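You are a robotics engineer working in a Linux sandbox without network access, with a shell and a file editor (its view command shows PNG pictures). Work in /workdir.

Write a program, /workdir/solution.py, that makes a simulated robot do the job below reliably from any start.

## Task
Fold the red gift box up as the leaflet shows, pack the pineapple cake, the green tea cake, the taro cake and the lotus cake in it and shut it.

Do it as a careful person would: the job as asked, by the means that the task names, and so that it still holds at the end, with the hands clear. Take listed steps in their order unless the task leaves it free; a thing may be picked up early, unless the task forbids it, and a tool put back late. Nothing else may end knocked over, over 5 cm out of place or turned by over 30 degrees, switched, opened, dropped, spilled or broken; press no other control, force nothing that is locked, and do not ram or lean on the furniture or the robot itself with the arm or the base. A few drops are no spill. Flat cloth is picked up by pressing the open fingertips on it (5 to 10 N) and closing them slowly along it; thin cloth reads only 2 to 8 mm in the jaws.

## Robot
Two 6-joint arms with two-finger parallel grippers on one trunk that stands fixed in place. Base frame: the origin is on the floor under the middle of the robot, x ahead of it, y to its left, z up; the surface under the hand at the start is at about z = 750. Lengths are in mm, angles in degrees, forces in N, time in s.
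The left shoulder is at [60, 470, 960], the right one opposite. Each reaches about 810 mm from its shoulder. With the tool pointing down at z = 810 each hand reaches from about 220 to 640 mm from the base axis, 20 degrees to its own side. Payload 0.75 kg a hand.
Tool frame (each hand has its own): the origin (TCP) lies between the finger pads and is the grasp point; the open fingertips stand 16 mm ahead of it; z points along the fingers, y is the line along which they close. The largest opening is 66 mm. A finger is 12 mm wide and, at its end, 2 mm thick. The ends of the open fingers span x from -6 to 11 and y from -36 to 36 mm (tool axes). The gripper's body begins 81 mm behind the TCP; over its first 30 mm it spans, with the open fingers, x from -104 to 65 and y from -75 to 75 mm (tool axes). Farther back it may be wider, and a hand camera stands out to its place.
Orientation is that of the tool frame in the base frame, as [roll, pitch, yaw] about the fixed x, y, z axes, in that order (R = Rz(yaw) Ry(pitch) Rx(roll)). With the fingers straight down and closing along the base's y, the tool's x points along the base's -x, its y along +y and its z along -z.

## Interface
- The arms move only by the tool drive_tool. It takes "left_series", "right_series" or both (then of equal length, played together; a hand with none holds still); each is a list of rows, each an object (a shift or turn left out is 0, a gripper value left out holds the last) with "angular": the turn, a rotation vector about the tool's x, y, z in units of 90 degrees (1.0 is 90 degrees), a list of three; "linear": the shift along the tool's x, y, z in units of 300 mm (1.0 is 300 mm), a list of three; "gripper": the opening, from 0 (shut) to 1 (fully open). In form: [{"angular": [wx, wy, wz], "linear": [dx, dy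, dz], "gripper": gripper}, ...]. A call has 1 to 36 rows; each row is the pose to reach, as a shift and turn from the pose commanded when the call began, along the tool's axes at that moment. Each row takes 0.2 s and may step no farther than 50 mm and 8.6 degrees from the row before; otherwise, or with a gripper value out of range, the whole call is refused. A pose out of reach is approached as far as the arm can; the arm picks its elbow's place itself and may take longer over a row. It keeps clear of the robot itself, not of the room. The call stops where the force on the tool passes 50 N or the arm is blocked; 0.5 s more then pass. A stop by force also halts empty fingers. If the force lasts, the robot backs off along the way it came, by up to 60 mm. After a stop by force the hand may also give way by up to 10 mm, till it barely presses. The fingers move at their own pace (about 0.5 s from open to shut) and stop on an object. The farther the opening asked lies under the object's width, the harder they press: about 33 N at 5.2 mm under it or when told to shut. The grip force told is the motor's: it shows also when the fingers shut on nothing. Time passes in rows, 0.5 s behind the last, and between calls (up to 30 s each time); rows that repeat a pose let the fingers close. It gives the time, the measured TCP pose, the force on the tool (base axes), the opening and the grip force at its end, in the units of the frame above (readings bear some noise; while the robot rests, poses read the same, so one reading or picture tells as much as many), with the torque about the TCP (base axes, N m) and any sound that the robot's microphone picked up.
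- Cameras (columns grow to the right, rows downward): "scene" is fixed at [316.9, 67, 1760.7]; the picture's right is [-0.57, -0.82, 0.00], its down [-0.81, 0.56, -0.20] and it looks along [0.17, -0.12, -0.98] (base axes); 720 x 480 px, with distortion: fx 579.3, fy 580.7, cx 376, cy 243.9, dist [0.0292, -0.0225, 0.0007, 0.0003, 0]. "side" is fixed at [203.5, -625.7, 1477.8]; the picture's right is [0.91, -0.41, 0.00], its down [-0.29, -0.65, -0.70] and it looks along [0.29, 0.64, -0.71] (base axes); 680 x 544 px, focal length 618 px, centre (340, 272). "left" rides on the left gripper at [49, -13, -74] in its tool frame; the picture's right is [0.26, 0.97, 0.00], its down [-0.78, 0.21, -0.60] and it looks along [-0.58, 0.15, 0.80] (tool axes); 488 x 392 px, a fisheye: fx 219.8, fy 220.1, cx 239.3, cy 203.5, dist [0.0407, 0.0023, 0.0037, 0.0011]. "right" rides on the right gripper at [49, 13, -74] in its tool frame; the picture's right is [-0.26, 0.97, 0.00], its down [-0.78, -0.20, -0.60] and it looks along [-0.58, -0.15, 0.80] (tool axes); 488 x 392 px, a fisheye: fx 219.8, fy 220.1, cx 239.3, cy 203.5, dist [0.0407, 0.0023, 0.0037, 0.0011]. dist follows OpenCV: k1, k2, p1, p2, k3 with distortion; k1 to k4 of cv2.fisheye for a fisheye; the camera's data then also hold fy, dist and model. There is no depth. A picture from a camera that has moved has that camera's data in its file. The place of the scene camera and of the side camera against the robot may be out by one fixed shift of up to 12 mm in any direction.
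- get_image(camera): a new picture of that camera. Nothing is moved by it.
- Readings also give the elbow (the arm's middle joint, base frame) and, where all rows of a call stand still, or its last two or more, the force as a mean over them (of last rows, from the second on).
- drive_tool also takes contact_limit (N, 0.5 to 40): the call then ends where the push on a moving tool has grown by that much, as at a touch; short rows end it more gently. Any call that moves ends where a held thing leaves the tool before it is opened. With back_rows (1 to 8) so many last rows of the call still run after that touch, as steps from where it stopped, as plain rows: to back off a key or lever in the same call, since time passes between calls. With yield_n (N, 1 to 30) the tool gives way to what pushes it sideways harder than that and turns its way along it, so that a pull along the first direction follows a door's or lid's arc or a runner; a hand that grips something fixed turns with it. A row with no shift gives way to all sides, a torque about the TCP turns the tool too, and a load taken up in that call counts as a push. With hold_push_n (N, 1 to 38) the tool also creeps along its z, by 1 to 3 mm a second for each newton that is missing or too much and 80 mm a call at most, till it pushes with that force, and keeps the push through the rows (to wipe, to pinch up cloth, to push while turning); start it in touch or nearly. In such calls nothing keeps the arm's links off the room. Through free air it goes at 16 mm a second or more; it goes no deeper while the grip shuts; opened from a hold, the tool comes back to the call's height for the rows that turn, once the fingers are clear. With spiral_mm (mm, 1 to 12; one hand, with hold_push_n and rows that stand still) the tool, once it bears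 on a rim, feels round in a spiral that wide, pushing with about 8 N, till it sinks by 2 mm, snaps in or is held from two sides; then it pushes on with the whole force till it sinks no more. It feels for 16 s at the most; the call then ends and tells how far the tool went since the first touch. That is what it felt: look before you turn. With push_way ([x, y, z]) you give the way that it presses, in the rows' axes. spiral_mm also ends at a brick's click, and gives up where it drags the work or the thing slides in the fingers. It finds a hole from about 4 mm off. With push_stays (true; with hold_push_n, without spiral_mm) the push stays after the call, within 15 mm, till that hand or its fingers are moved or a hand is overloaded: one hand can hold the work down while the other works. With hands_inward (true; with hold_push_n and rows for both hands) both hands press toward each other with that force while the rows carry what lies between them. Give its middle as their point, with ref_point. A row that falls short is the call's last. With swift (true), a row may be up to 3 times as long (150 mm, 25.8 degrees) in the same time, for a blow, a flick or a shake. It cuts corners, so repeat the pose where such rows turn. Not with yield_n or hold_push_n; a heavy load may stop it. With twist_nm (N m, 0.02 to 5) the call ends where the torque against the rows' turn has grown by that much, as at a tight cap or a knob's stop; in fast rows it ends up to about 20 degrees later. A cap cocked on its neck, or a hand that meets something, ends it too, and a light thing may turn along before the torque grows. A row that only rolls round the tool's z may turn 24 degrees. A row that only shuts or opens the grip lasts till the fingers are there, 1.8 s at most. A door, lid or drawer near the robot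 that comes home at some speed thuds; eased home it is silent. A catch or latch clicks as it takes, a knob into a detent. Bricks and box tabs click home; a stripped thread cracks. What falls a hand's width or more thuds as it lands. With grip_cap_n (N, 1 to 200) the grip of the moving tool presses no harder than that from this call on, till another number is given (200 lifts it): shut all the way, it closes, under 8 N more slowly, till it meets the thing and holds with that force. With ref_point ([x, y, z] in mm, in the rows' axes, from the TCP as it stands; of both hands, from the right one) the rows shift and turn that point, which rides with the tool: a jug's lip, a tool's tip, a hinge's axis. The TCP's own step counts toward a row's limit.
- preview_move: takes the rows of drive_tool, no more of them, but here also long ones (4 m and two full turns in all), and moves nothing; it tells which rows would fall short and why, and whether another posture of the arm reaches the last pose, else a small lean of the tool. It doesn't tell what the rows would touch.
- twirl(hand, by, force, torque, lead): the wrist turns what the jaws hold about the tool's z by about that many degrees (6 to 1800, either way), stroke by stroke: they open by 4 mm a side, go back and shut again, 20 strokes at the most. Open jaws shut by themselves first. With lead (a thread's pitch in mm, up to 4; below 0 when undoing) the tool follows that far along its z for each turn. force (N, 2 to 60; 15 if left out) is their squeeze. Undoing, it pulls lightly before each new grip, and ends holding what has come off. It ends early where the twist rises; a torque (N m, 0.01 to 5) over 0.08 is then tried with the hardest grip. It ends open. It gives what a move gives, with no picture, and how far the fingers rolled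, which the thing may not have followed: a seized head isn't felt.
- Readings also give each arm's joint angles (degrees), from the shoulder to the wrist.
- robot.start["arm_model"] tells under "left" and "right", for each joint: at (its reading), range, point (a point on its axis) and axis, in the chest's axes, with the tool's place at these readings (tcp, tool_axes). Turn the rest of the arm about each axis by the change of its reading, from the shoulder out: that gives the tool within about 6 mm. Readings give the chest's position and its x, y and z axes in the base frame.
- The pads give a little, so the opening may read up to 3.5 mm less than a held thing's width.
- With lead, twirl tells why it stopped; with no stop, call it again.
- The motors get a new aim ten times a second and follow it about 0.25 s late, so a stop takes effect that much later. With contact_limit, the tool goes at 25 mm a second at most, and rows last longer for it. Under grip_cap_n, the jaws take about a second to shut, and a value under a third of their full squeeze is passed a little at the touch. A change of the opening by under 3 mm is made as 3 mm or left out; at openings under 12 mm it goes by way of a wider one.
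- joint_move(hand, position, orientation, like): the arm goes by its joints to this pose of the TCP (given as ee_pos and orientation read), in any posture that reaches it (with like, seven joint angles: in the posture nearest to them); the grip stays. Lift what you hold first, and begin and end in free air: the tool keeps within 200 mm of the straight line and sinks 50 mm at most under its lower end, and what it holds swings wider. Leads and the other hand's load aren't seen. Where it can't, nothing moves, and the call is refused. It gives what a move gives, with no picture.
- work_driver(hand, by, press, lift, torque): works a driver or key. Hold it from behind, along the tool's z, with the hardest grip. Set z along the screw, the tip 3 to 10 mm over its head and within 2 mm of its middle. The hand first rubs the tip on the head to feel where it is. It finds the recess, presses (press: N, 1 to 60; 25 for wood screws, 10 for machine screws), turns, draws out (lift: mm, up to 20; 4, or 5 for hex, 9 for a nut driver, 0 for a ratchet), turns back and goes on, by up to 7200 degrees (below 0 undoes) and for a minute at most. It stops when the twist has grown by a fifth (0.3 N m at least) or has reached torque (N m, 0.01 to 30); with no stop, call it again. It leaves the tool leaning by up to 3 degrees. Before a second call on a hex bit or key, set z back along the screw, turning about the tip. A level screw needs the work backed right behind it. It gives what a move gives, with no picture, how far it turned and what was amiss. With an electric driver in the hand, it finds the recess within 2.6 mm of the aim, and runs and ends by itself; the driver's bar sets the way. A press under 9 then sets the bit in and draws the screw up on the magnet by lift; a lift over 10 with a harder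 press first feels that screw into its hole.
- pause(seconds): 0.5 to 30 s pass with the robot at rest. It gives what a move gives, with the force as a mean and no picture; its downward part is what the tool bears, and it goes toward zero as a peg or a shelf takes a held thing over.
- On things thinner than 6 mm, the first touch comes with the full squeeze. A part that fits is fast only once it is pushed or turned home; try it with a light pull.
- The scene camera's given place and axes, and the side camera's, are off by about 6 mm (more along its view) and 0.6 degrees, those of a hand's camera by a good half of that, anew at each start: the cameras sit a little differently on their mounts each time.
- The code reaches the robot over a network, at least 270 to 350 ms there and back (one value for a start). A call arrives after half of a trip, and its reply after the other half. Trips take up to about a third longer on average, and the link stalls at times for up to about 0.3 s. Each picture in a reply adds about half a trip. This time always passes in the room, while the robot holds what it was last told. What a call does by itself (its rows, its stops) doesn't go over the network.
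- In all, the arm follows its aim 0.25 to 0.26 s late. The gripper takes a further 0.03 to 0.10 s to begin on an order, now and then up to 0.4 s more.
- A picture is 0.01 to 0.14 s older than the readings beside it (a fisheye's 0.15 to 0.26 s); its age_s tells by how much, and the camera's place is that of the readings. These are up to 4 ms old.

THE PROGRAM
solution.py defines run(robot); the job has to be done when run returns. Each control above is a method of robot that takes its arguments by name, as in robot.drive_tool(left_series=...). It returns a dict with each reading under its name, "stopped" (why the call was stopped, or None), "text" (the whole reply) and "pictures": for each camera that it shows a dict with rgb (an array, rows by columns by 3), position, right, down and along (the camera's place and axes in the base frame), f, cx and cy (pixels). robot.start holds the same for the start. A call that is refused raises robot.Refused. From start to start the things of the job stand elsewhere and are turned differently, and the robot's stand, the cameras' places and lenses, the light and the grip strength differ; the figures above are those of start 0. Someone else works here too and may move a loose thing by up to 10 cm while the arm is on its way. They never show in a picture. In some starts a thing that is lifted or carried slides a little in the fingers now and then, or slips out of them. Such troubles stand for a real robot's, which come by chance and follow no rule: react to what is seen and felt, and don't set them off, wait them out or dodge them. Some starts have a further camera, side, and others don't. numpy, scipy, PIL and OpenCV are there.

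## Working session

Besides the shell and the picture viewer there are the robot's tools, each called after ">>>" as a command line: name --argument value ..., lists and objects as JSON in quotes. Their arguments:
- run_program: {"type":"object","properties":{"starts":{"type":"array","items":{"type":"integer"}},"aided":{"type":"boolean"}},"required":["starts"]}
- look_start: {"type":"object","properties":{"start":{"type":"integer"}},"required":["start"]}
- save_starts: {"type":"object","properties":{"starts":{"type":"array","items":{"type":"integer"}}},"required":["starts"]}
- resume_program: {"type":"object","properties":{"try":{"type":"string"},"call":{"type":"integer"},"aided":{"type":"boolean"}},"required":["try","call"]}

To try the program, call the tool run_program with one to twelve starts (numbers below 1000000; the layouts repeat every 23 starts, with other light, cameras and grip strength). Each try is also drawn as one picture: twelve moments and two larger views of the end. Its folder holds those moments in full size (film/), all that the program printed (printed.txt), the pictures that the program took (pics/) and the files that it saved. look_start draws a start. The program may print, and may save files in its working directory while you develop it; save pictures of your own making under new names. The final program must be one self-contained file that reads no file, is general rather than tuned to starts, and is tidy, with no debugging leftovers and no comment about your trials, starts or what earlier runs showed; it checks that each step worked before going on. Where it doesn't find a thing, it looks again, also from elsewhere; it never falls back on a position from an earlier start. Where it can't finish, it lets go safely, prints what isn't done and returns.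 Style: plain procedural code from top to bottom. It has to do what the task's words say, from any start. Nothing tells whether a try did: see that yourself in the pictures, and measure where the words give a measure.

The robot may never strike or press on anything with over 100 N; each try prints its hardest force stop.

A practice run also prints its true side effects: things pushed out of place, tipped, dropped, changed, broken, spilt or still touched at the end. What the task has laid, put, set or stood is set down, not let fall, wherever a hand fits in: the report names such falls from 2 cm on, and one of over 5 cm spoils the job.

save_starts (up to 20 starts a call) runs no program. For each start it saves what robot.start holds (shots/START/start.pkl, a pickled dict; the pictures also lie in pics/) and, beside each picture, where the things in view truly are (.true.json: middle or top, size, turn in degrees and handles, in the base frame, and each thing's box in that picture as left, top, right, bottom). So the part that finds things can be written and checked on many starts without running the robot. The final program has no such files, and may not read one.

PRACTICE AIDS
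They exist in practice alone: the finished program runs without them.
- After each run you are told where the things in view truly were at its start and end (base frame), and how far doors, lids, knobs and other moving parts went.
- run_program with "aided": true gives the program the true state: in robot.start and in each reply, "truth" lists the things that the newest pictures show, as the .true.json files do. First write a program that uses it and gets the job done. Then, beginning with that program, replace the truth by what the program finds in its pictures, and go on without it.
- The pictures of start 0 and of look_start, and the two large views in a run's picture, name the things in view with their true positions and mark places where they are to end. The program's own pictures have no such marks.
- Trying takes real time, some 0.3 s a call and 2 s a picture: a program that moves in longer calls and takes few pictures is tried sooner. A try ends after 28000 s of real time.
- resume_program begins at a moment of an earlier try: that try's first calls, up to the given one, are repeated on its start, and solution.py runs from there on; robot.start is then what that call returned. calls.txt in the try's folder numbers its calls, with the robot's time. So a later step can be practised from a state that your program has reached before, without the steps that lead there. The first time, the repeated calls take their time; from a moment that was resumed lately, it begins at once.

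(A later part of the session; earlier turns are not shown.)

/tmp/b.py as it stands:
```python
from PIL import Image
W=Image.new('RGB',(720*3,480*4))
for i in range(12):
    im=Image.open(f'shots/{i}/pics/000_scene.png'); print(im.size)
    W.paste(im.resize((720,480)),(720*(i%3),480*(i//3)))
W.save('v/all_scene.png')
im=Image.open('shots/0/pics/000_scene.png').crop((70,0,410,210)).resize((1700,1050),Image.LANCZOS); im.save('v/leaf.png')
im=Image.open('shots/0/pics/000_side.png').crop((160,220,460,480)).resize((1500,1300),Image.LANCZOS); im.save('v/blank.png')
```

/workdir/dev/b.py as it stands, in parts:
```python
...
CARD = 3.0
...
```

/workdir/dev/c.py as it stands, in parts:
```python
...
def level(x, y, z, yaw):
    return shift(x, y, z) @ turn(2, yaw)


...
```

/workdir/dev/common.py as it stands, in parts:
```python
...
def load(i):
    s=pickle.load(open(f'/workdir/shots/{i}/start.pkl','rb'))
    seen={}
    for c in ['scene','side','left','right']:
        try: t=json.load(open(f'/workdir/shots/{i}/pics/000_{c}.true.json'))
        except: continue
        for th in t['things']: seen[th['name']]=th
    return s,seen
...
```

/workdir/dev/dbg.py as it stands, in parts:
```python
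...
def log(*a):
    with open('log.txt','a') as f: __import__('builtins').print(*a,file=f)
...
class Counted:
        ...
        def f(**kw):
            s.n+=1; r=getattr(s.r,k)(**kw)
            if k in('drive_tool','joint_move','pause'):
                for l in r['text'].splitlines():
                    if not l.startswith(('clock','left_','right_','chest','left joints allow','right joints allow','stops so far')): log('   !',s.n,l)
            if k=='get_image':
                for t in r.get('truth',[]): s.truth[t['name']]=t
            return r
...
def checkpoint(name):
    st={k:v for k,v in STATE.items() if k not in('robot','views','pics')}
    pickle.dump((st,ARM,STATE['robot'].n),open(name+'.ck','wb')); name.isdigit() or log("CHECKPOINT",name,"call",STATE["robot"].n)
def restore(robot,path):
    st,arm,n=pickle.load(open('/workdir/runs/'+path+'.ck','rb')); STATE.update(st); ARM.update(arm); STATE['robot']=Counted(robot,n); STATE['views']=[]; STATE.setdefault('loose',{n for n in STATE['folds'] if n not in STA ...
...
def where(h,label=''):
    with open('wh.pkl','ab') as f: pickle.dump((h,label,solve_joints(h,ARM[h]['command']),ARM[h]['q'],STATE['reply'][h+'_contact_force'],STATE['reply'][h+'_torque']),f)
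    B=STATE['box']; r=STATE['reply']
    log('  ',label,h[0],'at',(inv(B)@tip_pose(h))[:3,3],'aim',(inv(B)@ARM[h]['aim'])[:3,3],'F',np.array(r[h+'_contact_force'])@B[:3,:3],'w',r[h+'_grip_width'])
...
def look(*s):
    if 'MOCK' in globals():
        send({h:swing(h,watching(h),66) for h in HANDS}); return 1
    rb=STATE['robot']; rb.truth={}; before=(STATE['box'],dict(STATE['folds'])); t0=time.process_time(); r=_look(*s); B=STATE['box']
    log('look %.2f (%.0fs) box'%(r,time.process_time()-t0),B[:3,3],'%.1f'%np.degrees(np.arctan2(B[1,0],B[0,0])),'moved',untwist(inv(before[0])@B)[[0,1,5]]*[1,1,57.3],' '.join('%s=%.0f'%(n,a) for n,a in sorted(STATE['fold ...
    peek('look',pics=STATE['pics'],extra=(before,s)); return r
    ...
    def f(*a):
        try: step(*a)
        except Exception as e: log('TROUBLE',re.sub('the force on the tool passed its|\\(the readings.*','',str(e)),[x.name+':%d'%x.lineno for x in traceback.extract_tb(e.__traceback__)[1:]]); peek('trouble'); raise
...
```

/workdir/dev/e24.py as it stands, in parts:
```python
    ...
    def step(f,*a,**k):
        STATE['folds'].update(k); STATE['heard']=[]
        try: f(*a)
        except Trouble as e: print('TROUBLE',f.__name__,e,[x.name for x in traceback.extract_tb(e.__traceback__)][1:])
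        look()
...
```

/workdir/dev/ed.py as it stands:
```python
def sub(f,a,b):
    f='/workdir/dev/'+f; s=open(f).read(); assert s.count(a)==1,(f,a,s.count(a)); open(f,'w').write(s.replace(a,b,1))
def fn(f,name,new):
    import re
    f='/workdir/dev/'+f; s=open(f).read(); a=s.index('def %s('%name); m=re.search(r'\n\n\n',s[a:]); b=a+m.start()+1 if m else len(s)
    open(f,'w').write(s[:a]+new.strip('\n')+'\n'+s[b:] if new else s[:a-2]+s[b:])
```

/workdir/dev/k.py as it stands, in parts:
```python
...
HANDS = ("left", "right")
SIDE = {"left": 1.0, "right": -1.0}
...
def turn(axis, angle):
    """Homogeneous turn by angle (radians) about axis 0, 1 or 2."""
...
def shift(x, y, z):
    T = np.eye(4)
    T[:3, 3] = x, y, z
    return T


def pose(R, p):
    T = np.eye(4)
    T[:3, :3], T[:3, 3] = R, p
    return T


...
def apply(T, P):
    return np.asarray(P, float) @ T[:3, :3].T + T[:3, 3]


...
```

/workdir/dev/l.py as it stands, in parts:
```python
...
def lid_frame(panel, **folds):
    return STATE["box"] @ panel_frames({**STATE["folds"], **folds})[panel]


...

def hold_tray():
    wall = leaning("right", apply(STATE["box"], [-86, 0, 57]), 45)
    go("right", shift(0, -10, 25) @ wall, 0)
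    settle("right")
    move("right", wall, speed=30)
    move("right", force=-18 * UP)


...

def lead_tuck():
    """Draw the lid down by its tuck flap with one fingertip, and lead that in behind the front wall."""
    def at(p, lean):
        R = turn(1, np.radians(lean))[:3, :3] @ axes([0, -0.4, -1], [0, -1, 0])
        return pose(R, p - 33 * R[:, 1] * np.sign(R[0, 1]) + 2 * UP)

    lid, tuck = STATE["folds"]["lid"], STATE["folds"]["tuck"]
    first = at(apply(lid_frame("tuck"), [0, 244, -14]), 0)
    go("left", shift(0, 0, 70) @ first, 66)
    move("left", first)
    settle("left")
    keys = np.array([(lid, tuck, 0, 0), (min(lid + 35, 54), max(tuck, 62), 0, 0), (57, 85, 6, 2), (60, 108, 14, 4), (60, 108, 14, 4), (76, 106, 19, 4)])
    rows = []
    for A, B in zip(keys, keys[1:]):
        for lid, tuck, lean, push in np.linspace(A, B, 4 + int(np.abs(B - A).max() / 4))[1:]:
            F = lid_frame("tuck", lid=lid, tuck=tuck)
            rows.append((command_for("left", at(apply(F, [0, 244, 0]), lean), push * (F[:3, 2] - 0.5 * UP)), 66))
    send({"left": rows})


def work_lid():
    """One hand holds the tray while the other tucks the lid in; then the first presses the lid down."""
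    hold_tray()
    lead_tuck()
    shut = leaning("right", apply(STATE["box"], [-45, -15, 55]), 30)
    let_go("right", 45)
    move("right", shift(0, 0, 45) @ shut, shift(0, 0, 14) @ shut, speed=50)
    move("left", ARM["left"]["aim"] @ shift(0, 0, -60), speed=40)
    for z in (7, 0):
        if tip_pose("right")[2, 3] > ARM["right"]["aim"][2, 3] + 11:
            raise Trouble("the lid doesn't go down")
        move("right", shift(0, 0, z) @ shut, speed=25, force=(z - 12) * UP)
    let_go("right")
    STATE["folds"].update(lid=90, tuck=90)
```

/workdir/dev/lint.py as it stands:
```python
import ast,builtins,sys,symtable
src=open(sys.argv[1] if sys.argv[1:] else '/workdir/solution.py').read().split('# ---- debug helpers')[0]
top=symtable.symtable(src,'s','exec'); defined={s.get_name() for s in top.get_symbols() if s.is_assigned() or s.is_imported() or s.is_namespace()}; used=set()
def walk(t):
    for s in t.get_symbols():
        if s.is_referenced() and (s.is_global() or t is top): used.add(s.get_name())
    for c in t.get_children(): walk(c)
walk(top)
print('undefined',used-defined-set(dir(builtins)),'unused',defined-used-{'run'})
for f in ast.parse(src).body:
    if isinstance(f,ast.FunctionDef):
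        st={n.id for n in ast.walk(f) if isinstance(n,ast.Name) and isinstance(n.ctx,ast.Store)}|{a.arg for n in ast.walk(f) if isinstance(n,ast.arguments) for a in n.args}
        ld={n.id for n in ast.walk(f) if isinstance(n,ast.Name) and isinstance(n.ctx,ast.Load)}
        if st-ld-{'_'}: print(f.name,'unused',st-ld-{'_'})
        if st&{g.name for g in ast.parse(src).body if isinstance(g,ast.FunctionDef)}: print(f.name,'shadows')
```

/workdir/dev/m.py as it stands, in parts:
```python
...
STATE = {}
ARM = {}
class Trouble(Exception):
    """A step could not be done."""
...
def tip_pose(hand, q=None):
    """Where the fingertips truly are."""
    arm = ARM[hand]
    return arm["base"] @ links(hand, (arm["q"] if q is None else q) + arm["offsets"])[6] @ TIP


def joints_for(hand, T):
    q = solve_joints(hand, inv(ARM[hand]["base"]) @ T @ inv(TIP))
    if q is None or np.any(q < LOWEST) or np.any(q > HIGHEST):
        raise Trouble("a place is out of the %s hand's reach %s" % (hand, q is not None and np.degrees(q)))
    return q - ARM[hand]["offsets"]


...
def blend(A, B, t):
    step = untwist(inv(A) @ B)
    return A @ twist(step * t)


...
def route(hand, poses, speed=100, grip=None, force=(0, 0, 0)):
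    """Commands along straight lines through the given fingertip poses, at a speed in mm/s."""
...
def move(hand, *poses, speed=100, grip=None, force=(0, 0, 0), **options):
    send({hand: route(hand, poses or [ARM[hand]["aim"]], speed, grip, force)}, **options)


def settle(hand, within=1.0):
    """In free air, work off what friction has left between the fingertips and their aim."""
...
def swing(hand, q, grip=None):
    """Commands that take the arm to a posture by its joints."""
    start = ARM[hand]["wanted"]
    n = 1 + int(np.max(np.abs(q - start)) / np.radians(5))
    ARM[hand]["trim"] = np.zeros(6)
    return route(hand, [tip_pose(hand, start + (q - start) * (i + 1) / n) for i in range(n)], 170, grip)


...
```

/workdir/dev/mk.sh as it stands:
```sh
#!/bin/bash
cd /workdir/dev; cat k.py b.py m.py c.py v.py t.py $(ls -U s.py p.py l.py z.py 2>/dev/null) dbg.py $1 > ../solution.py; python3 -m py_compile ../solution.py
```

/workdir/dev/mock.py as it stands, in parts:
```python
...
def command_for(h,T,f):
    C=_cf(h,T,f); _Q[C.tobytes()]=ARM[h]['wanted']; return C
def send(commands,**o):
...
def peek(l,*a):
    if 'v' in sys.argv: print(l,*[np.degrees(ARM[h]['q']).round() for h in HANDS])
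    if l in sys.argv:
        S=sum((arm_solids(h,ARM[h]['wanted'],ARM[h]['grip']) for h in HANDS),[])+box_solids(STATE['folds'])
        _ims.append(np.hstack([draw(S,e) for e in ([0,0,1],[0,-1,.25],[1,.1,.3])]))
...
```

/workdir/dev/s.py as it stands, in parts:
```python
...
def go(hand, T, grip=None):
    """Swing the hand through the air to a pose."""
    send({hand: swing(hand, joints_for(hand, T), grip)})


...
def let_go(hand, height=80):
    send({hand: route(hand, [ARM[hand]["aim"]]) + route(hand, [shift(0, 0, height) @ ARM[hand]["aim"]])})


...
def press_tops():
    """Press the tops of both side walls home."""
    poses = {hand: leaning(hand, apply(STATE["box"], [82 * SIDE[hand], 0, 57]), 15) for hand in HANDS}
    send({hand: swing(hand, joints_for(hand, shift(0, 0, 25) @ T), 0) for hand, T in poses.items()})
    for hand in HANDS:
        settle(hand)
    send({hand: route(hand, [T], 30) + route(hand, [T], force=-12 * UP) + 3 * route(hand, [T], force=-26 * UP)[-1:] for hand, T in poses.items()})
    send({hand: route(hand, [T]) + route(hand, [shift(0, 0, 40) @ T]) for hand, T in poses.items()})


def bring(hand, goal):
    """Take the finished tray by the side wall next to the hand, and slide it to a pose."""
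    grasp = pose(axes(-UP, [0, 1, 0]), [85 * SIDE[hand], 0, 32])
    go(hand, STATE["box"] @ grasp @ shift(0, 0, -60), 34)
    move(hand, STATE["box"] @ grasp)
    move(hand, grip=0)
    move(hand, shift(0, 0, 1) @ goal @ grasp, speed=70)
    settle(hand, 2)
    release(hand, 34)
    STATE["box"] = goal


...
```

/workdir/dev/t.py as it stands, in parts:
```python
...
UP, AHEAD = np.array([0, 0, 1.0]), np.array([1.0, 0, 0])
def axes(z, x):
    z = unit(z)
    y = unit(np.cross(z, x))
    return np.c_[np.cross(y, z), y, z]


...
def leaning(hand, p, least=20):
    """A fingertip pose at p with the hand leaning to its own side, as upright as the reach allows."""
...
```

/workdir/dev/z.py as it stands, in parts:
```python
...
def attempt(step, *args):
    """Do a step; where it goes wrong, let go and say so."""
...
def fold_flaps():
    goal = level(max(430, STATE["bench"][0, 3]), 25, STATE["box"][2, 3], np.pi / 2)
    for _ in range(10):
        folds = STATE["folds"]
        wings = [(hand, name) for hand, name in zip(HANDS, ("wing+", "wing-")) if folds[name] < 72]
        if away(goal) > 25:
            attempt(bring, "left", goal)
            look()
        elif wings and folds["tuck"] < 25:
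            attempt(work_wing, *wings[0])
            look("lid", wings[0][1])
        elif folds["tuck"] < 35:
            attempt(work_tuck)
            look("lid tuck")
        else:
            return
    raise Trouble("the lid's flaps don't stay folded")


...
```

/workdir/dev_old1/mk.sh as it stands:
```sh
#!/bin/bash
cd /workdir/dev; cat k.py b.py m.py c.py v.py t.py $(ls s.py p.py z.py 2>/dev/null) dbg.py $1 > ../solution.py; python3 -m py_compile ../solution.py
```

```bash
cd /workdir/dev; python3 - <<'E'
from ed import *
fn('s.py','hold','''def touching(hand, point, tilt, box=None):
    """The fingertips at a point in the box's frame, with the hand leaning to its own side."""
    T = leaning(hand, apply(STATE["box"] if box is None else box, point), tilt)
    if T is None:
        raise Trouble("the box is out of reach")
    return T


def hold(hand, u, v, tilt=25):
    """Press the card onto the table with the shut fingertips."""
    T = touching(hand, [u, v, CARD + 1.5], tilt)
    go(hand, shift(0, 0, 80) @ T, 0)
    send({hand: route(hand, [shift(0, 0, 10) @ T]) + route(hand, [T], 25) + route(hand, [T], force=-23 * UP)})
''')
fn('s.py','bring','''def bring(goal):
    """Take the finished tray between the fingertips of both hands, and slide it to a pose."""
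    def rows(hand, box, u, z, push):
        return route(hand, [touching(hand, [u * SIDE[hand], 0, z], 40, box)], 60, force=-push * SIDE[hand] * box[:3, 0])

    start = STATE["box"]
    send({hand: swing(hand, joints_for(hand, touching(hand, [125 * SIDE[hand], 0, 60], 40)), 0) for hand in HANDS})
    for stop in ((start, 100, 25, 0), (start, 90, 25, 0), (start, 90, 25, 5), (blend(start, goal, 0.5), 90, 25, 5), (goal, 90, 25, 5),
                 (goal, 92, 25, 0), (goal, 125, 45, 0)):
        send({hand: rows(hand, *stop) for hand in HANDS})
    STATE["box"] = goal
''')
sub('s.py','leaning(hand, apply(STATE["box"], [82 * SIDE[hand], 0, 57]), 15)','touching(hand, [82 * SIDE[hand], 0, 57], 15)')
sub('l.py','leaning("right", apply(STATE["box"], [-86, 0, 57]), 45)','touching("right", [-86, 0, 57], 45)')
sub('l.py','leaning("right", apply(STATE["box"], [-45, -15, 55]), 30)','touching("right", [-45, -15, 55], 30)')
sub('l.py','def hold_tray():','def hold_tray(force):')
sub('l.py','move("right", force=-18 * UP)','move("right", force=-force * UP)')
sub('l.py','''    hold_tray()
    go("left"''','''    hold_tray(18)
    go("left"''')
sub('l.py','''    hold_tray()
    lead_tuck()''','''    hold_tray(32)
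    lead_tuck()''')
sub('l.py','''    keys = np.array([(lid, tuck, 0, 0), (min(lid + 35, 54), max(tuck, 62), 0, 0), (57, 85, 6, 2), (60, 108, 14, 4), (60, 108, 14, 4), (76, 106, 19, 4)])''',
'''    keys = np.array([(lid, tuck, 0, 0, 0), (min(lid + 35, 54), max(tuck, 62), 0, 0, 0), (57, 85, 6, 2, 1), (60, 111, 14, 4, 2),
                     (60, 111, 14, 4, 2), (72, 109, 16, 4, 2), (78, 100, 14, 2, 7)])''')
sub('l.py','for lid, tuck, lean, push in','for lid, tuck, lean, push, press in')
sub('l.py','push * (F[:3, 2] - 0.5 * UP)','push * F[:3, 2] - press * UP')
sub('p.py','bring(hand, goal)','bring(goal)')
sub('z.py','attempt(bring, "left", goal)','attempt(bring, goal)')
E
cat > e25.py <<'E'
def main(robot):
    restore(robot,'087_start16/543')
    look("lid tuck")
    B=STATE['box']
    bring(level(400,-30,B[2,3],np.radians(82))); look()
    bring(B); look("lid tuck")
    hold_tray(32)
    STATE['talk']=6; STATE['cams']=('left','right','scene','side')
    where('right')
    lead_tuck()
    STATE['talk']=36
    shut = leaning("right", apply(STATE["box"], [-45, -15, 55]), 30)
    let_go("right", 45)
    move("right", shift(0, 0, 45) @ shut, shift(0, 0, 14) @ shut, speed=50)
    move("left", ARM["left"]["aim"] @ shift(0, 0, -60), speed=40)
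    for z in (7, 0):
        move("right", shift(0, 0, z) @ shut, speed=25, force=(z - 12) * UP)
    let_go("right")
    STATE['talk']=0
    look("lid tuck")
E
cat e24.py; ./mk.sh e24.py; python3 lint.py; python3 mock.py | tail -3; ./mk.sh e25.py
```

```text
def main(robot):
    restore(robot,'081_start16/109'); STATE['robot']=robot; F=STATE['folds']; F.update(FLAT)
    _n=note
    def step(f,*a,**k):
        STATE['folds'].update(k); STATE['heard']=[]
        try: f(*a)
        except Trouble as e: print('TROUBLE',f.__name__,e,[x.name for x in traceback.extract_tb(e.__traceback__)][1:])
        look()
    step(work_front,'right',1); step(work_front,'right',1,front=25)
    step(work_back,'left',1,front=80); step(work_back,'left',1,lid=27)
    step(face_box,back=79,lid=-45,**{e:-33 for e in('fear+','fear-','bear+','bear-')})
    for h,n in zip(HANDS,'+-'): step(work_ears,h,['fear'+n,'bear'+n])
    for h,n in zip(HANDS,'+-'):
        step(work_side,h,n); step(work_side,h,n,**{'inner'+n:14}); step(work_side,h,n,**{'inner'+n:42,'outer'+n:46})
        step(work_side,h,n,**{'inner'+n:65,'outer'+n:46,'top'+n:35})
    step(press_tops)
    step(bring,'left',level(430,25,STATE['box'][2,3],np.pi/2))
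    step(work_wing,'left','wing+'); step(work_wing,'right','wing-'); step(work_tuck); step(work_lid)
undefined set() unused set()
choose_grasp unused {'size'}
  File "<string>", line 1840, in step
TypeError: bring() takes 1 positional argument but 2 were given
```

>>> resume_program --try "087_start16" --call 543 --aided true

```text
start 16: the program ran to its end; ended at 1238 s after 142 calls; force stops 0; side effects: none; picture: runs/089_start16/film.png
truly, at the start (base frame, mm): red gift box middle [389.0, 74.0, 755.0], turned -69.0 degrees; pineapple cake middle [522.0, 362.0, 764.0], turned -121.0 degrees; red gift box inside top [393.0, 75.0, 756.0], turned -69.0 degrees; green tea cake middle [572.0, 295.0, 764.0], turned 176.0 degrees; taro cake middle [611.0, -94.0, 764.0], turned 42.0 degrees; lotus cake middle [655.0, -180.0, 764.0], turned 140.0 degrees; red gift box left back ear middle [424.0, 204.0, 755.0], turned to 0.0 degrees (shut 90.0, open 0.0); red gift box left inner wall middle [326.0, 236.0, 755.0], turned to 0.0 degrees (shut 90.0, open 0.0); red gift box left wall top middle [337.0, 209.0, 755.0], turned to 0.0 degrees (shut 90.0, open 0.0); red gift box left outer wall middle [347.0, 181.0, 755.0], turned to -0.0 degrees (shut 90.0, open 0.0); red gift box left lid wing middle [504.0, 221.0, 755.0], turned to 0.0 degrees (shut 90.0, open 0.0); red gift box left front ear middle [276.0, 146.0, 755.0], turned to -0.0 degrees (shut 90.0, open 0.0); red gift box back wall middle [464.0, 103.0, 755.0], turned to -0.0 degrees (shut 90.0, open 0.0); red gift box lid middle [538.0, 131.0, 755.0], turned to -0.0 degrees (shut 90.0, open 0.0); red gift box front wall middle [314.0, 45.0, 755.0], turned to 0.0 degrees (shut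 90.0, open 0.0); red gift box tuck flap middle [608.0, 159.0, 755.0], turned to -0.0 degrees (shut 90.0, open 0.0)
truly, at the end (base frame, mm): red gift box middle [414.0, 16.0, 755.0], turned 100.0 degrees; green tea cake middle [434.0, 49.0, 767.0], turned -79.0 degrees; taro cake middle [449.0, -13.0, 767.0], turned 102.0 degrees; red gift box left lid wing middle [427.0, -61.0, 828.0], turned to 87.5 degrees (shut 90.0, open 0.0); red gift box right lid wing middle [400.0, 93.0, 828.0], turned to 87.5 degrees (shut 90.0, open 0.0); red gift box left wall top middle [428.0, -68.0, 808.0], turned to 93.3 degrees (shut 90.0, open 0.0); red gift box right wall top middle [399.0, 100.0, 808.0], turned to 92.5 degrees (shut 90.0, open 0.0); red gift box left outer wall middle [429.0, -71.0, 782.0], turned to 89.5 degrees (shut 90.0, open 0.0); red gift box right outer wall middle [398.0, 103.0, 782.0], turned to 89.5 degrees (shut 90.0, open 0.0); red gift box lid middle [401.0, 14.0, 842.0], turned to 49.0 degrees (shut 90.0, open 0.0); red gift box tuck flap middle [463.0, 25.0, 874.0], turned to 44.0 degrees (shut 90.0, open 0.0); red gift box back wall middle [361.0, 7.0, 782.0], turned to 90.9 degrees (shut 90.0, open 0.0); red gift box front wall middle [466.0, 25.0, 781.0], turned to 90.6 degrees (shut 90.0, open 0.0); leaflet middle [823.0, 109.0, 886.0], turned -82.0 degrees
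truly, parts that move: red gift box left back ear turns from 90 (shut) to 0 (open) degrees: 0 at the start, 0 to 89.5 on the way, 89.5 at the end; red gift box left inner wall turns from 90 (shut) to 0 (open) degrees: 0 at the start, 0 to 86 on the way, 86 at the end; red gift box left wall top turns from 90 (shut) to 0 (open) degrees: 0 at the start, 0 to 95.1 on the way, 93.3 at the end; red gift box left outer wall turns from 90 (shut) to 0 (open) degrees: -0 at the start, -0 to 90.5 on the way, 89.5 at the end; red gift box left lid wing turns from 90 (shut) to 0 (open) degrees: 0 at the start, 0 to 88.6 on the way, 87.5 at the end; red gift box left front ear turns from 90 (shut) to 0 (open) degrees: -0 at the start, -0 to 89.5 on the way, 89.5 at the end; red gift box back wall turns from 90 (shut) to 0 (open) degrees: -0 at the start, -0 to 91.5 on the way, 90.9 at the end; red gift box lid turns from 90 (shut) to 0 (open) degrees: -0 at the start, -29.3 to 87 on the way, 49 at the end
```

```bash
cd /workdir/dev; cut -c1-110 ../runs/089_start16/log.txt
```

```text
look 0.57 (2s) box [430.6  25.1 753.6] 89.8 moved [-0.   0.3 -0. ] back=89 bear+=90 bear-=90 fear+=90 fear-=90
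#0 look: inner+=87 inner-=86 lid=-29 outer+=90 outer-=90 top+=93 top-=94 tuck=48 wing+=87 wing-=87 | box 430 2
look 0.60 (1s) box [401.3 -30.7 753.6] 81.6 moved [-0.5 -1.4 -0.4] back=89 bear+=90 bear-=90 fear+=90 fear-=90
#1 look:  | box 400 -34 755 81 t0
look 0.56 (2s) box [429.   24.8 753.6] 89.8 moved [-0.3  1.6  0.1] back=89 bear+=90 bear-=90 fear+=90 fear-=90
#2 look:  | box 428 21 755 89 t0
    r at [-85.8   0.5  56.6] aim [-86.   0.  57.] F [ 1.8  0.3 24.9] w 0.0
    l at [ 21.9 131.8 240.7] aim [ -0.1 139.  255. ] F [ 2.5  1.8 -2.7] w 65.7
#3 t: back=90 front=90 | box 429 21 755 89 t0
    l at [  1.2 139.7 262. ] aim [ -0.1 139.  255. ] F [ 2.6  2.4 -2.7] w 65.7
#4 t:  | box 429 21 755 89 t0
    l at [ -0.4 140.7 185.4] aim [ -0.1 139.  185. ] F [-1.4 -1.   2.4] w 65.7
#5 t:  | box 429 21 755 89 t0
    l at [  0.6 138.4 184.2] aim [ -0.1 139.  185. ] F [-0.8 -0.8  1.1] w 65.7
#6 t:  | box 429 21 755 89 t0
    l at [  0.5 138.3 185. ] aim [ -0.1 139.  185. ] F [ 6.2  2.8 -1.4] w 65.7
#7 t:  | box 429 21 755 89 t0
    l at [ -0.1  80.4 182.4] aim [ -0.1 -18.3  54.8] F [ 5.1  4.4 -0.6] w 65.7
#8 t: lid=-7 tuck=50 | box 429 21 755 89 t0
    l at [ -0.9  38.2 171.8] aim [ -0.1 -18.3  54.8] F [5.3 5.2 0.1] w 65.7
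#9 t: lid=12 tuck=54 | box 429 21 755 89 t0
    l at [ -0.2   2.  143.3] aim [ -0.1 -18.3  54.8] F [4.6 5.1 1.2] w 65.8
#10 t: lid=32 tuck=64 | box 429 21 755 89 t0
    l at [ -0.  -18.6 106.5] aim [ -0.1 -18.3  54.8] F [4.4 4.7 1.2] w 65.9
#11 t: lid=52 tuck=79 | box 428 21 755 89 t0
    l at [  1.4 -18.9  88.4] aim [ -0.1 -18.3  54.8] F [5.5 3.1 2.2] w 65.9
#12 t: lid=62 tuck=88 | box 426 22 755 90 t0
    l at [  3.9 -12.5  84.6] aim [ -0.1 -18.3  54.8] F [6.7 3.9 2. ] w 65.9
#13 t: bear-=90 fear-=90 lid=65 tuck=94 | box 421 22 755 92 t0
    l at [  3.  -15.   73.8] aim [ -0.1 -18.3  54.8] F [6.4 3.8 2.4] w 65.9
#14 t: lid=70 tuck=91 | box 419 22 755 93 t0
    l at [  4.6 -19.7  55.9] aim [ -0.1 -18.3  54.8] F [-0.3 -4.2  7.3] w 65.9
#15 t: lid=82 tuck=75 | box 418 23 755 94 t0
    l at [  4.6 -20.6  52.9] aim [ -0.1 -18.3  54.8] F [-1.9 -7.5 11.6] w 65.9
#16 t: back=92 front=92 lid=84 tuck=70 | box 418 23 755 94 t0
    r at [-90.8   6.2  80.5] aim [-86.   0. 102.] F [  3.2  -3.5 -15.1] w 0.0
#17 t:  | box 414 6 768 95 t8
    r at [-43.3 -10.6  67.4] aim [-45. -15.  69.] F [ 0.9 -0.4  1.3] w 0.0
#18 t: lid=86 tuck=56 wing-=89 | box 404 12 755 95 t0
    l at [ 23.4 -33.4 107.3] aim [ 22.2 -31.7 108.8] F [-0.9 -1.  -3.8] w 65.7
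#19 t: lid=82 tuck=52 | box None
    r at [-44.  -10.4  60.8] aim [-45. -15.  62.] F [ 0.6 -1.   6.7] w 0.0
#20 t: lid=86 tuck=43 | box None
    r at [-43.8 -11.2  59.3] aim [-45. -15.  55.] F [-1.6  1.5 17.7] w 0.0
#21 t: tuck=31 | box None
    r at [-43.6 -12.7 135. ] aim [-45. -15. 135.] F [ 1.6 -0.6 -3.1] w 0.0
#22 t: lid=59 tuck=43 | box None
look 0.71 (2s) box [414.7  20.  753.6] 100.3 moved [-4.8 14.3 10.5] back=91 bear+=90 bear-=90 fear+=90 fear-=9
#23 look: lid=49 | box 414 16 755 100 t0
CHECKPOINT end call 685
```

```bash
cd /workdir/dev; python3 - <<'E'
from ed import *
fn('l.py','hold_tray','''def hold_tray():
    wall = touching("right", [-84.5, 0, 57], 45)
    go("right", shift(0, -10, 25) @ wall, 0)
    settle("right")
    move("right", wall, speed=30)
    move("right", force=-20 * UP)
''')
sub('l.py','hold_tray(18)','hold_tray()')
fn('l.py','lead_tuck','''def lead_tuck():
    """Draw the lid down by its tuck flap with one fingertip, and lead that in behind the front wall.

    The fingertip works close to the hand that holds the tray, so that the tray doesn't turn."""
    def at(p, lean):
        R = turn(1, np.radians(lean))[:3, :3] @ axes([0, -0.58, -1], [0, -1, 0])
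        return pose(R, p - 33 * R[:, 1] * np.sign(R[0, 1]) + 3 * UP)

    lid, tuck = STATE["folds"]["lid"], STATE["folds"]["tuck"]
    first = at(apply(lid_frame("tuck"), [-50, 244, -14]), 0)
    go("left", shift(0, 0, 70) @ first, 66)
    move("left", first)
    settle("left")
    keys = np.array([(lid, tuck, 0, 0, 0), (min(lid + 35, 54), max(tuck, 62), 0, 0, 0), (56, 85, 6, 3, 1), (59, 110, 14, 5, 2),
                     (59, 110, 14, 5, 2), (70, 109, 16, 5, 2), (75, 105, 13, 3, 5)])
    rows = {hand: [] for hand in HANDS}
    for A, B in zip(keys, keys[1:]):
        for lid, tuck, lean, push, press in np.linspace(A, B, 4 + int(np.abs(B - A).max() / 4))[1:]:
            F = lid_frame("tuck", lid=lid, tuck=tuck)
            rows["left"].append((command_for("left", at(apply(F, [-50, 244, 0]), lean), push * F[:3, 2] - press * UP), 66))
            rows["right"].append((command_for("right", ARM["right"]["aim"], 0.7 * push * AHEAD - 20 * UP), 0))
    send(rows)
''')
fn('l.py','work_lid','''def work_lid():
    """One hand holds the tray while the other tucks the lid in; then the first presses the lid down."""
    hold_tray()
    lead_tuck()
    press_lid()


def press_lid():
    shut = touching("right", [-68, -18, 56], 45)
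    move("right")
    move("right", shift(0, -22, 30) @ shut, shift(0, 0, 30) @ shut, shift(0, 0, 14) @ shut, speed=50)
    move("left", ARM["left"]["aim"] @ shift(0, 0, -60), speed=40)
    for z in (7, 0):
        if tip_pose("right")[2, 3] > ARM["right"]["aim"][2, 3] + 11:
            raise Trouble("the lid doesn't go down")
        move("right", shift(0, 0, z) @ shut, speed=25, force=(z - 12) * UP)
    let_go("right")
    STATE["folds"].update(lid=90, tuck=90)
''')
sub('e24.py',"step(bring,'left',","step(bring,")
sub('e24.py',"step(work_side,h,n,**{'inner'+n:14});","step(work_side,h,n,**{'inner'+n:14}); step(work_side,h,n,**{'inner'+n:36}); step(work_side,h,n,**{'inner'+n:66});")
E
cat > e25.py <<'E'
def main(robot):
    restore(robot,'087_start16/543')
    look("lid tuck")
    hold_tray()
    STATE['talk']=7; STATE['cams']=('left','right','scene','side')
    lead_tuck()
    STATE['talk']=36
    press_lid()
    STATE['talk']=0
    look("lid tuck")
E
cat > chk.sh <<'E'
#!/bin/bash
cd /workdir/dev; ./mk.sh e24.py; python3 lint.py; python3 mock.py | grep -i "trouble\|error\|EXC\|line " | head; ./mk.sh ${1:-e12.py}
E
chmod +x chk.sh; ./chk.sh e25.py
```

```text
undefined set() unused set()
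choose_grasp unused {'size'}
```

>>> resume_program --try "087_start16" --call 543 --aided true

```text
start 16: the program ran to its end; ended at 1187 s after 109 calls; force stops 0; side effects: gift box left dust is still touched; gift box left roll is still touched; picture: runs/090_start16/film.png
truly, at the start (base frame, mm): red gift box middle [389.0, 74.0, 755.0], turned -69.0 degrees; pineapple cake middle [522.0, 362.0, 764.0], turned -121.0 degrees; red gift box inside top [393.0, 75.0, 756.0], turned -69.0 degrees; green tea cake middle [572.0, 295.0, 764.0], turned 176.0 degrees; taro cake middle [611.0, -94.0, 764.0], turned 42.0 degrees; lotus cake middle [655.0, -180.0, 764.0], turned 140.0 degrees; red gift box left back ear middle [424.0, 204.0, 755.0], turned to 0.0 degrees (shut 90.0, open 0.0); red gift box left inner wall middle [326.0, 236.0, 755.0], turned to 0.0 degrees (shut 90.0, open 0.0); red gift box left wall top middle [337.0, 209.0, 755.0], turned to 0.0 degrees (shut 90.0, open 0.0); red gift box left outer wall middle [347.0, 181.0, 755.0], turned to -0.0 degrees (shut 90.0, open 0.0); red gift box left lid wing middle [504.0, 221.0, 755.0], turned to 0.0 degrees (shut 90.0, open 0.0); red gift box left front ear middle [276.0, 146.0, 755.0], turned to -0.0 degrees (shut 90.0, open 0.0); red gift box back wall middle [464.0, 103.0, 755.0], turned to -0.0 degrees (shut 90.0, open 0.0); red gift box lid middle [538.0, 131.0, 755.0], turned to -0.0 degrees (shut 90.0, open 0.0); red gift box front wall middle [314.0, 45.0, 755.0], turned to 0.0 degrees (shut 90.0, open 0.0); red gift box tuck flap middle [608.0, 159.0, 755.0], turned to -0.0 degrees (shut 90.0, open 0.0)
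truly, at the end (base frame, mm): red gift box middle [338.0, -62.0, 883.0], turned 77.0 degrees; red gift box inside top [338.0, -60.0, 887.0], turned 77.0 degrees; green tea cake middle [371.0, -28.0, 838.0], turned -103.0 degrees; taro cake middle [360.0, -78.0, 856.0], turned 77.0 degrees; lotus cake middle [350.0, -66.0, 885.0], turned 77.0 degrees; red gift box left lid wing middle [407.0, -131.0, 956.0], turned to 100.8 degrees (shut 90.0, open 0.0); red gift box left wall top middle [370.0, -145.0, 930.0], turned to 73.7 degrees (shut 90.0, open 0.0); red gift box left inner wall middle [347.0, -139.0, 920.0], turned to 105.2 degrees (shut 90.0, open 0.0); red gift box left outer wall middle [344.0, -145.0, 921.0], turned to 89.7 degrees (shut 90.0, open 0.0); red gift box left back ear middle [334.0, -131.0, 946.0], turned to 89.5 degrees (shut 90.0, open 0.0); red gift box lid middle [423.0, -57.0, 950.0], turned to 21.3 degrees (shut 90.0, open 0.0); red gift box tuck flap middle [481.0, -78.0, 931.0], turned to 67.7 degrees (shut 90.0, open 0.0); red gift box front wall middle [378.0, -85.0, 844.0], turned to 89.5 degrees (shut 90.0, open 0.0); red gift box back wall middle [347.0, -43.0, 940.0], turned to 89.5 degrees (shut 90.0, open 0.0); red gift box right lid wing middle [439.0, 8.0, 906.0], turned to 87.0 degrees (shut 90.0, open 0.0); red gift box right wall top middle [405.0, 12.0, 873.0], turned to 92.5 degrees (shut 90.0, open 0.0)
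truly, parts that move: red gift box left back ear turns from 90 (shut) to 0 (open) degrees: 0 at the start, 0 to 90 on the way, 89.5 at the end; red gift box left inner wall turns from 90 (shut) to 0 (open) degrees: 0 at the start, 0 to 105.2 on the way, 105.2 at the end; red gift box left wall top turns from 90 (shut) to 0 (open) degrees: 0 at the start, 0 to 94.2 on the way, 73.7 at the end; red gift box left outer wall turns from 90 (shut) to 0 (open) degrees: -0 at the start, -0 to 90.5 on the way, 89.7 at the end; red gift box left lid wing turns from 90 (shut) to 0 (open) degrees: 0 at the start, 0 to 100.8 on the way, 100.8 at the end; red gift box left front ear turns from 90 (shut) to 0 (open) degrees: -0 at the start, -0 to 90 on the way, 89.5 at the end; red gift box back wall turns from 90 (shut) to 0 (open) degrees: -0 at the start, -0 to 90.6 on the way, 89.5 at the end; red gift box lid turns from 90 (shut) to 0 (open) degrees: -0 at the start, -29.3 to 73 on the way, 21.3 at the end
```

```bash
cd /workdir/dev; cut -c1-110 ../runs/090_start16/log.txt | tail -34
```

```text
#7 t: lid=-8 tuck=53 | box 430 21 755 89 t0
    l at [-49.9  27.7 168.4] aim [-50.1 -15.4  60.9] F [5.5 5.3 0.4] w 65.8
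    r at [-83.   -0.5  56.9] aim [-84.5  -0.   57. ] F [-1.3  2.7 18.2] w 0.0
#8 t: lid=16 tuck=58 | box 430 21 755 89 t0
    l at [-49.6  -9.  130.9] aim [-50.1 -15.4  60.9] F [5.8 5.5 2.1] w 65.9
    r at [-82.6  -0.7  56.9] aim [-84.5  -0.   57. ] F [-2.2  1.2 18.8] w 0.0
#9 t: lid=38 tuck=72 | box 430 21 755 89 t0
    l at [-49.6 -19.4  95.9] aim [-50.1 -15.4  60.9] F [4.1 3.4 3.2] w 65.9
    r at [-82.5  -0.7  56.9] aim [-84.5  -0.   57. ] F [-0.2  0.8 20. ] w 0.0
#10 t: lid=55 tuck=89 wing-=89 | box 430 21 755 89 t0
    l at [-49.4  -8.6  90.3] aim [-50.1 -15.4  60.9] F [8.1 5.  2.4] w 65.9
    r at [-82.5  -0.8  56.4] aim [-84.5  -0.   57. ] F [-1.   4.3 18.3] w 0.0
#11 t: fear+=90 fear-=90 lid=58 tuck=114 | box 430 21 755 89 t0
    l at [-50.4 -10.2  75.3] aim [-50.1 -15.4  60.9] F [7.1 5.4 2.2] w 65.9
    r at [-82.5  -0.8  56.4] aim [-84.5  -0.   57. ] F [-2.1  4.5 19.1] w 0.0
#12 t: lid=67 tuck=117 | box 430 21 755 89 t0
    l at [-49.9 -11.8  61.1] aim [-50.1 -15.4  60.9] F [ -7.6 -12.4   0.6] w 65.9
    r at [-82.   -0.9  56.4] aim [-84.5  -0.   57. ] F [-1.3  3.3 18.2] w 0.0
#13 t: lid=73 tuck=114 | box 430 22 755 89 t0
    r at [-81.9  -0.8  56.6] aim [-84.5  -0.   57. ] F [-0.5  2.1  3.8] w 0.0
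#14 t:  | box 430 22 755 89 t0
    r at [-68.  -14.9  66.5] aim [-68. -18.  70.] F [-3.2  3.   1.4] w 0.0
#15 t: lid=71 | box 443 33 760 90 t3
    l at [-19.2 -29.9 115.2] aim [-20.  -27.  111.5] F [-6.9 -8.2 -1.2] w 65.9
#16 t: lid=47 tuck=88 | box 437 38 761 91 t3
    r at [-64.9  -9.4  56.6] aim [-68. -18.  63.] F [0.7 0.  3.7] w 0.0
#17 t: bear-=90 lid=44 tuck=83 wing-=87 | box 436 40 755 91 t0
    r at [-62.9 -10.3  56.5] aim [-68. -18.  56.] F [-3.2  3.4 18.3] w 0.0
#18 t:  | box 438 41 755 91 t0
    r at [-64.7 -11.1 126.9] aim [-68. -18. 136.] F [ 1.3 -0.4 -7. ] w 0.0
#19 t: inner-=93 lid=64 top-=86 tuck=92 | box 438 8 794 91 t26
look 0.27 (3s) box [392.5 -50.9 753.6] 43.8 moved [-76.1  37.9 -46. ] back=94 bear+=90 bear-=90 fear+=90 fear-
#20 look: inner-=105 lid=21 top-=74 tuck=68 wing-=101 | box 338 -62 883 77 t69
CHECKPOINT end call 652
```

```bash
cd /workdir/dev; python3 - <<'E'
from ed import *
s=open('l.py').read()
s=s.replace('[-84.5, 0, 57]','[-86, 0, 57]').replace('-20 * UP','-17 * UP').replace('- 20 * UP','- 17 * UP').replace('[-50, 244,','[-45, 244,')
s=s.replace('(59, 110, 14, 5, 2)','(59, 109, 14, 5, 2)').replace('(70, 109, 16, 5, 2), (75, 105, 13, 3, 5)','(70, 106, 16, 5, 2), (76, 102, 13, 0, 5)')
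s=s.replace('[-68, -18, 56]','[-62, -10, 56]').replace('shift(0, -22, 30) @ shut, shift(0, 0, 30) @ shut, shift(0, 0, 14) @ shut','shift(0, -28, 42) @ shut, shift(0, 0, 38) @ shut, shift(0, 0, 13) @ shut')
open('l.py','w').write(s)
E
sed -i "s/STATE\['talk'\]=7/STATE['talk']=14/" e25.py; ./chk.sh e25.py
```

```text
undefined set() unused set()
choose_grasp unused {'size'}
```

>>> resume_program --try "087_start16" --call 543 --aided true

```text
start 16: the program ran to its end; ended at 1176 s after 86 calls; force stops 0; side effects: gift box lid is still touched; cake pineapple does not stay where it was left; cake tea does not stay where it was left; picture: runs/091_start16/film.png
truly, at the start (base frame, mm): red gift box middle [389.0, 74.0, 755.0], turned -69.0 degrees; pineapple cake middle [522.0, 362.0, 764.0], turned -121.0 degrees; red gift box inside top [393.0, 75.0, 756.0], turned -69.0 degrees; green tea cake middle [572.0, 295.0, 764.0], turned 176.0 degrees; taro cake middle [611.0, -94.0, 764.0], turned 42.0 degrees; lotus cake middle [655.0, -180.0, 764.0], turned 140.0 degrees; red gift box left back ear middle [424.0, 204.0, 755.0], turned to 0.0 degrees (shut 90.0, open 0.0); red gift box left inner wall middle [326.0, 236.0, 755.0], turned to 0.0 degrees (shut 90.0, open 0.0); red gift box left wall top middle [337.0, 209.0, 755.0], turned to 0.0 degrees (shut 90.0, open 0.0); red gift box left outer wall middle [347.0, 181.0, 755.0], turned to -0.0 degrees (shut 90.0, open 0.0); red gift box left lid wing middle [504.0, 221.0, 755.0], turned to 0.0 degrees (shut 90.0, open 0.0); red gift box left front ear middle [276.0, 146.0, 755.0], turned to -0.0 degrees (shut 90.0, open 0.0); red gift box back wall middle [464.0, 103.0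, 755.0], turned to -0.0 degrees (shut 90.0, open 0.0); red gift box lid middle [538.0, 131.0, 755.0], turned to -0.0 degrees (shut 90.0, open 0.0); red gift box front wall middle [314.0, 45.0, 755.0], turned to 0.0 degrees (shut 90.0, open 0.0); red gift box tuck flap middle [608.0, 159.0, 755.0], turned to -0.0 degrees (shut 90.0, open 0.0)
truly, at the end (base frame, mm): red gift box middle [334.0, -54.0, 922.0], turned 62.0 degrees; red gift box inside top [335.0, -54.0, 926.0], turned 62.0 degrees; red gift box left lid wing middle [344.0, -146.0, 935.0], turned to 88.1 degrees (shut 90.0, open 0.0); red gift box left wall top middle [340.0, -152.0, 939.0], turned to 93.6 degrees (shut 90.0, open 0.0); red gift box lid middle [396.0, -86.0, 931.0], turned to 71.0 degrees (shut 90.0, open 0.0); red gift box left inner wall middle [319.0, -137.0, 937.0], turned to 85.6 degrees (shut 90.0, open 0.0); red gift box left outer wall middle [316.0, -143.0, 938.0], turned to 89.5 degrees (shut 90.0, open 0.0); red gift box left back ear middle [317.0, -134.0, 968.0], turned to 89.5 degrees (shut 90.0, open 0.0); red gift box tuck flap middle [390.0, -92.0, 878.0], turned to 100.3 degrees (shut 90.0, open 0.0); red gift box back wall middle [359.0, -57.0, 977.0], turned to 89.4 degrees (shut 90.0, open 0.0); red gift box right lid wing middle [417.0, -11.0, 910.0], turned to 88.1 degrees (shut 90.0, open 0.0); red gift box right inner wall middle [396.0, 5.0, 911.0], turned to 86.7 degrees (shut 90.0, open 0.0); red gift box right outer wall middle [399.0, 11.0, 909.0], turned to 89.5 degrees (shut 90.0, open 0.0); leaflet middle [823.0, 109.0, 886.0], turned -82.0 degrees
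truly, parts that move: red gift box left back ear turns from 90 (shut) to 0 (open) degrees: 0 at the start, 0 to 89.5 on the way, 89.5 at the end; red gift box left inner wall turns from 90 (shut) to 0 (open) degrees: 0 at the start, 0 to 85.6 on the way, 85.6 at the end; red gift box left wall top turns from 90 (shut) to 0 (open) degrees: 0 at the start, 0 to 93.7 on the way, 93.6 at the end; red gift box left outer wall turns from 90 (shut) to 0 (open) degrees: -0 at the start, -0 to 90.5 on the way, 89.5 at the end; red gift box left lid wing turns from 90 (shut) to 0 (open) degrees: 0 at the start, 0 to 88.8 on the way, 88.1 at the end; red gift box left front ear turns from 90 (shut) to 0 (open) degrees: -0 at the start, -0 to 89.6 on the way, 89.5 at the end; red gift box back wall turns from 90 (shut) to 0 (open) degrees: -0 at the start, -0 to 91.1 on the way, 89.4 at the end; red gift box lid turns from 90 (shut) to 0 (open) degrees: -0 at the start, -29.3 to 91.5 on the way, 71 at the end
```

```bash
cd /workdir/dev; cut -c1-110 ../runs/091_start16/log.txt | tail -24
```

```text
    l at [-43.3 -18.   94.9] aim [-45.1 -17.1  59.2] F [5.3 3.6 2.4] w 65.9
    r at [-83.6  -1.4  57. ] aim [-86.   0.  57.] F [-0.7  3.6 16.3] w 0.0
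#6 t: lid=58 tuck=89 wing-=88 | box 429 22 755 90 t0
    l at [-42.4 -12.8  73.4] aim [-45.1 -17.1  59.2] F [8.2 5.4 1.6] w 65.9
    r at [-83.3  -1.3  57. ] aim [-86.   0.  57.] F [-1.1  6.  16.8] w 0.0
#7 t: fear+=90 fear-=90 lid=72 tuck=110 | box 427 22 755 91 t0
    l at [-42.4 -18.7  61.3] aim [-45.1 -17.1  59.2] F [-6.1 -6.8  3.7] w 65.5
    r at [-83.5  -1.5  56.9] aim [-86.   0.  57.] F [ 0.4 -1.7 16.3] w 0.0
#8 t: lid=77 tuck=98 | box 427 22 755 91 t0
    r at [-83.2  -1.5  57.3] aim [-86.   0.  57.] F [ 0.5 -0.4  1.7] w 0.0
#9 t: bear-=90 | box 428 22 755 91 t0
    r at [-61.  -10.   71.9] aim [-62. -10.  69.] F [-2.4  1.5  6.1] w 0.0
#10 t: front=88 lid=79 | box None
    l at [-13.  -28.2 108.7] aim [-15.  -28.6 109.8] F [-5.6 -6.1 -1.4] w 65.8
#11 t: lid=80 tuck=97 | box None
    r at [-62.3  -7.   58.2] aim [-62. -10.  63.] F [ 1.1 -1.6  3. ] w 0.0
#12 t: lid=90 tuck=90 | box None
    r at [-61.8  -7.9  54.5] aim [-62. -10.  56.] F [ 0.4  0.  11.3] w 0.0
#13 t: back=91 lid=92 | box None
    r at [-61.3  -9.  133.2] aim [-62. -10. 136.] F [ 1.4 -1.4 -4.8] w 0.0
#14 t: lid=74 tuck=100 | box 403 -5 803 93 t29
look 0.24 (3s) box [390.3 -60.9 753.6] 62.8 moved [-86.1  39.9 -27. ] back=96 bear+=90 bear-=90 fear+=90 fear-
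#15 look: back=89 lid=71 | box 334 -54 922 62 t87
CHECKPOINT end call 629
```

```bash
cd /workdir/dev; python3 - <<'E'
import pickle,cv2,numpy as np
rows=[]
for k in (12,13,14,15):
    pics=pickle.load(open('../runs/091_start16/pk%02d.pkl'%k,'rb'))[0]
    im=[p for p in pics if p['name']=='right'][0]['rgb']
    c=im[120:260,150:330]
    rows.append(cv2.resize((255*(c/255.)**0.6).astype(np.uint8),None,fx=2.6,fy=2.6,interpolation=cv2.INTER_CUBIC))
cv2.imwrite('../v/m.png',np.hstack(rows)[...,::-1])
E
```

```text
(no output)
```

View /workdir/v/m.png

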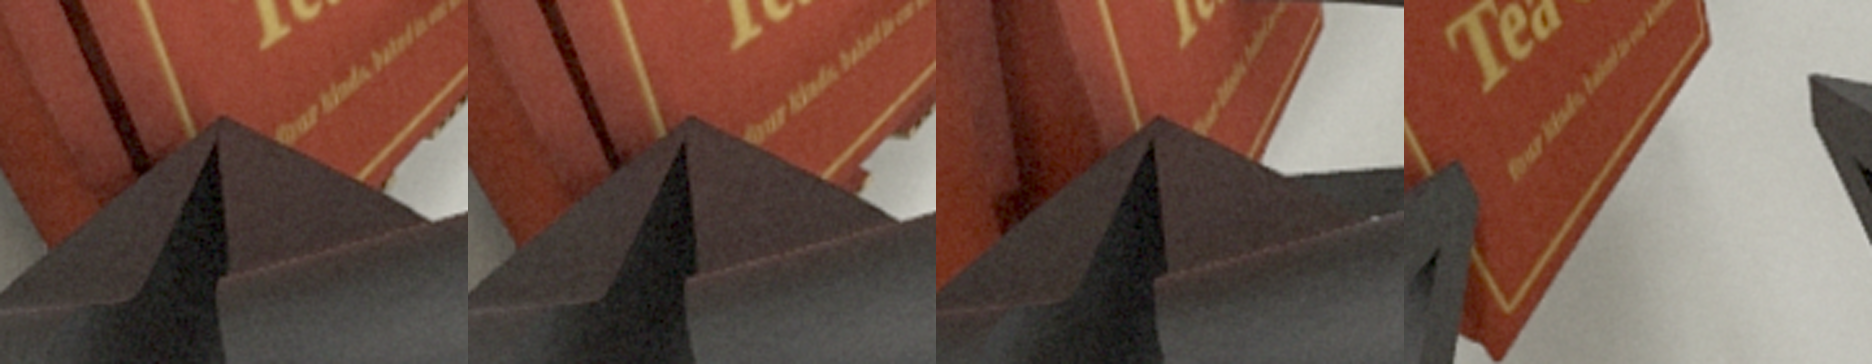

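```bash
cd /workdir/dev
python3 - <<'E'
from ed import *
sub('l.py','touching("right", [-62, -10, 56], 45)','touching("right", [-62, -10, 56], 40)')
E
cat > e26.py <<'E'
def main(robot):
    restore(robot,'087_start16/543')
    look("lid tuck")
    hold_tray()
    lead_tuck()
    shut = touching("right", [-62, -10, 56], 45)
    move("right")
    move("right", shift(0, -28, 42) @ shut, shift(0, 0, 38) @ shut, shift(0, 0, 13) @ shut, speed=50)
    move("left", ARM["left"]["aim"] @ shift(0, 0, -60), speed=40)
    move("right", shift(0, 0, 7) @ shut, speed=25, force=-5 * UP)
    let_go("right")
    STATE["folds"].update(lid=90, tuck=90)
    look("lid tuck")
    checkpoint('shut')
    for name,p in (('top',[-85,0,57]),('lid',[-55,-15,56])):
      for tilt,x in ((15,-AHEAD),(30,-AHEAD),(55,-UP),(45,-AHEAD)):
        T=pose(axes([0,np.tan(np.radians(tilt)),-1],x),apply(STATE['box'],p))
        go('right',shift(0,0,25)@T,0); settle('right'); move('right',shift(0,0,3)@T,speed=25)
        zs=[]
        for F in (4,8,12,16,20,26):
            move('right',T,force=-F*UP); zs.append('%.1f(%.0f)'%((tip_pose('right')-STATE['box'])[2,3],STATE['reply']['right_contact_force'][2]))
        move('right',T); move('right',shift(0,0,14)@T,speed=25)
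        log(name,tilt,*zs); peek('up',('left','scene'))
        b=STATE['robot'].truth.get('red gift box lid')
        log('lid z',b['centre'])
        if b['centre'][2]>809: 
            move('right',T); return
E
./mk.sh e26.py
```

```text
(no output)
```

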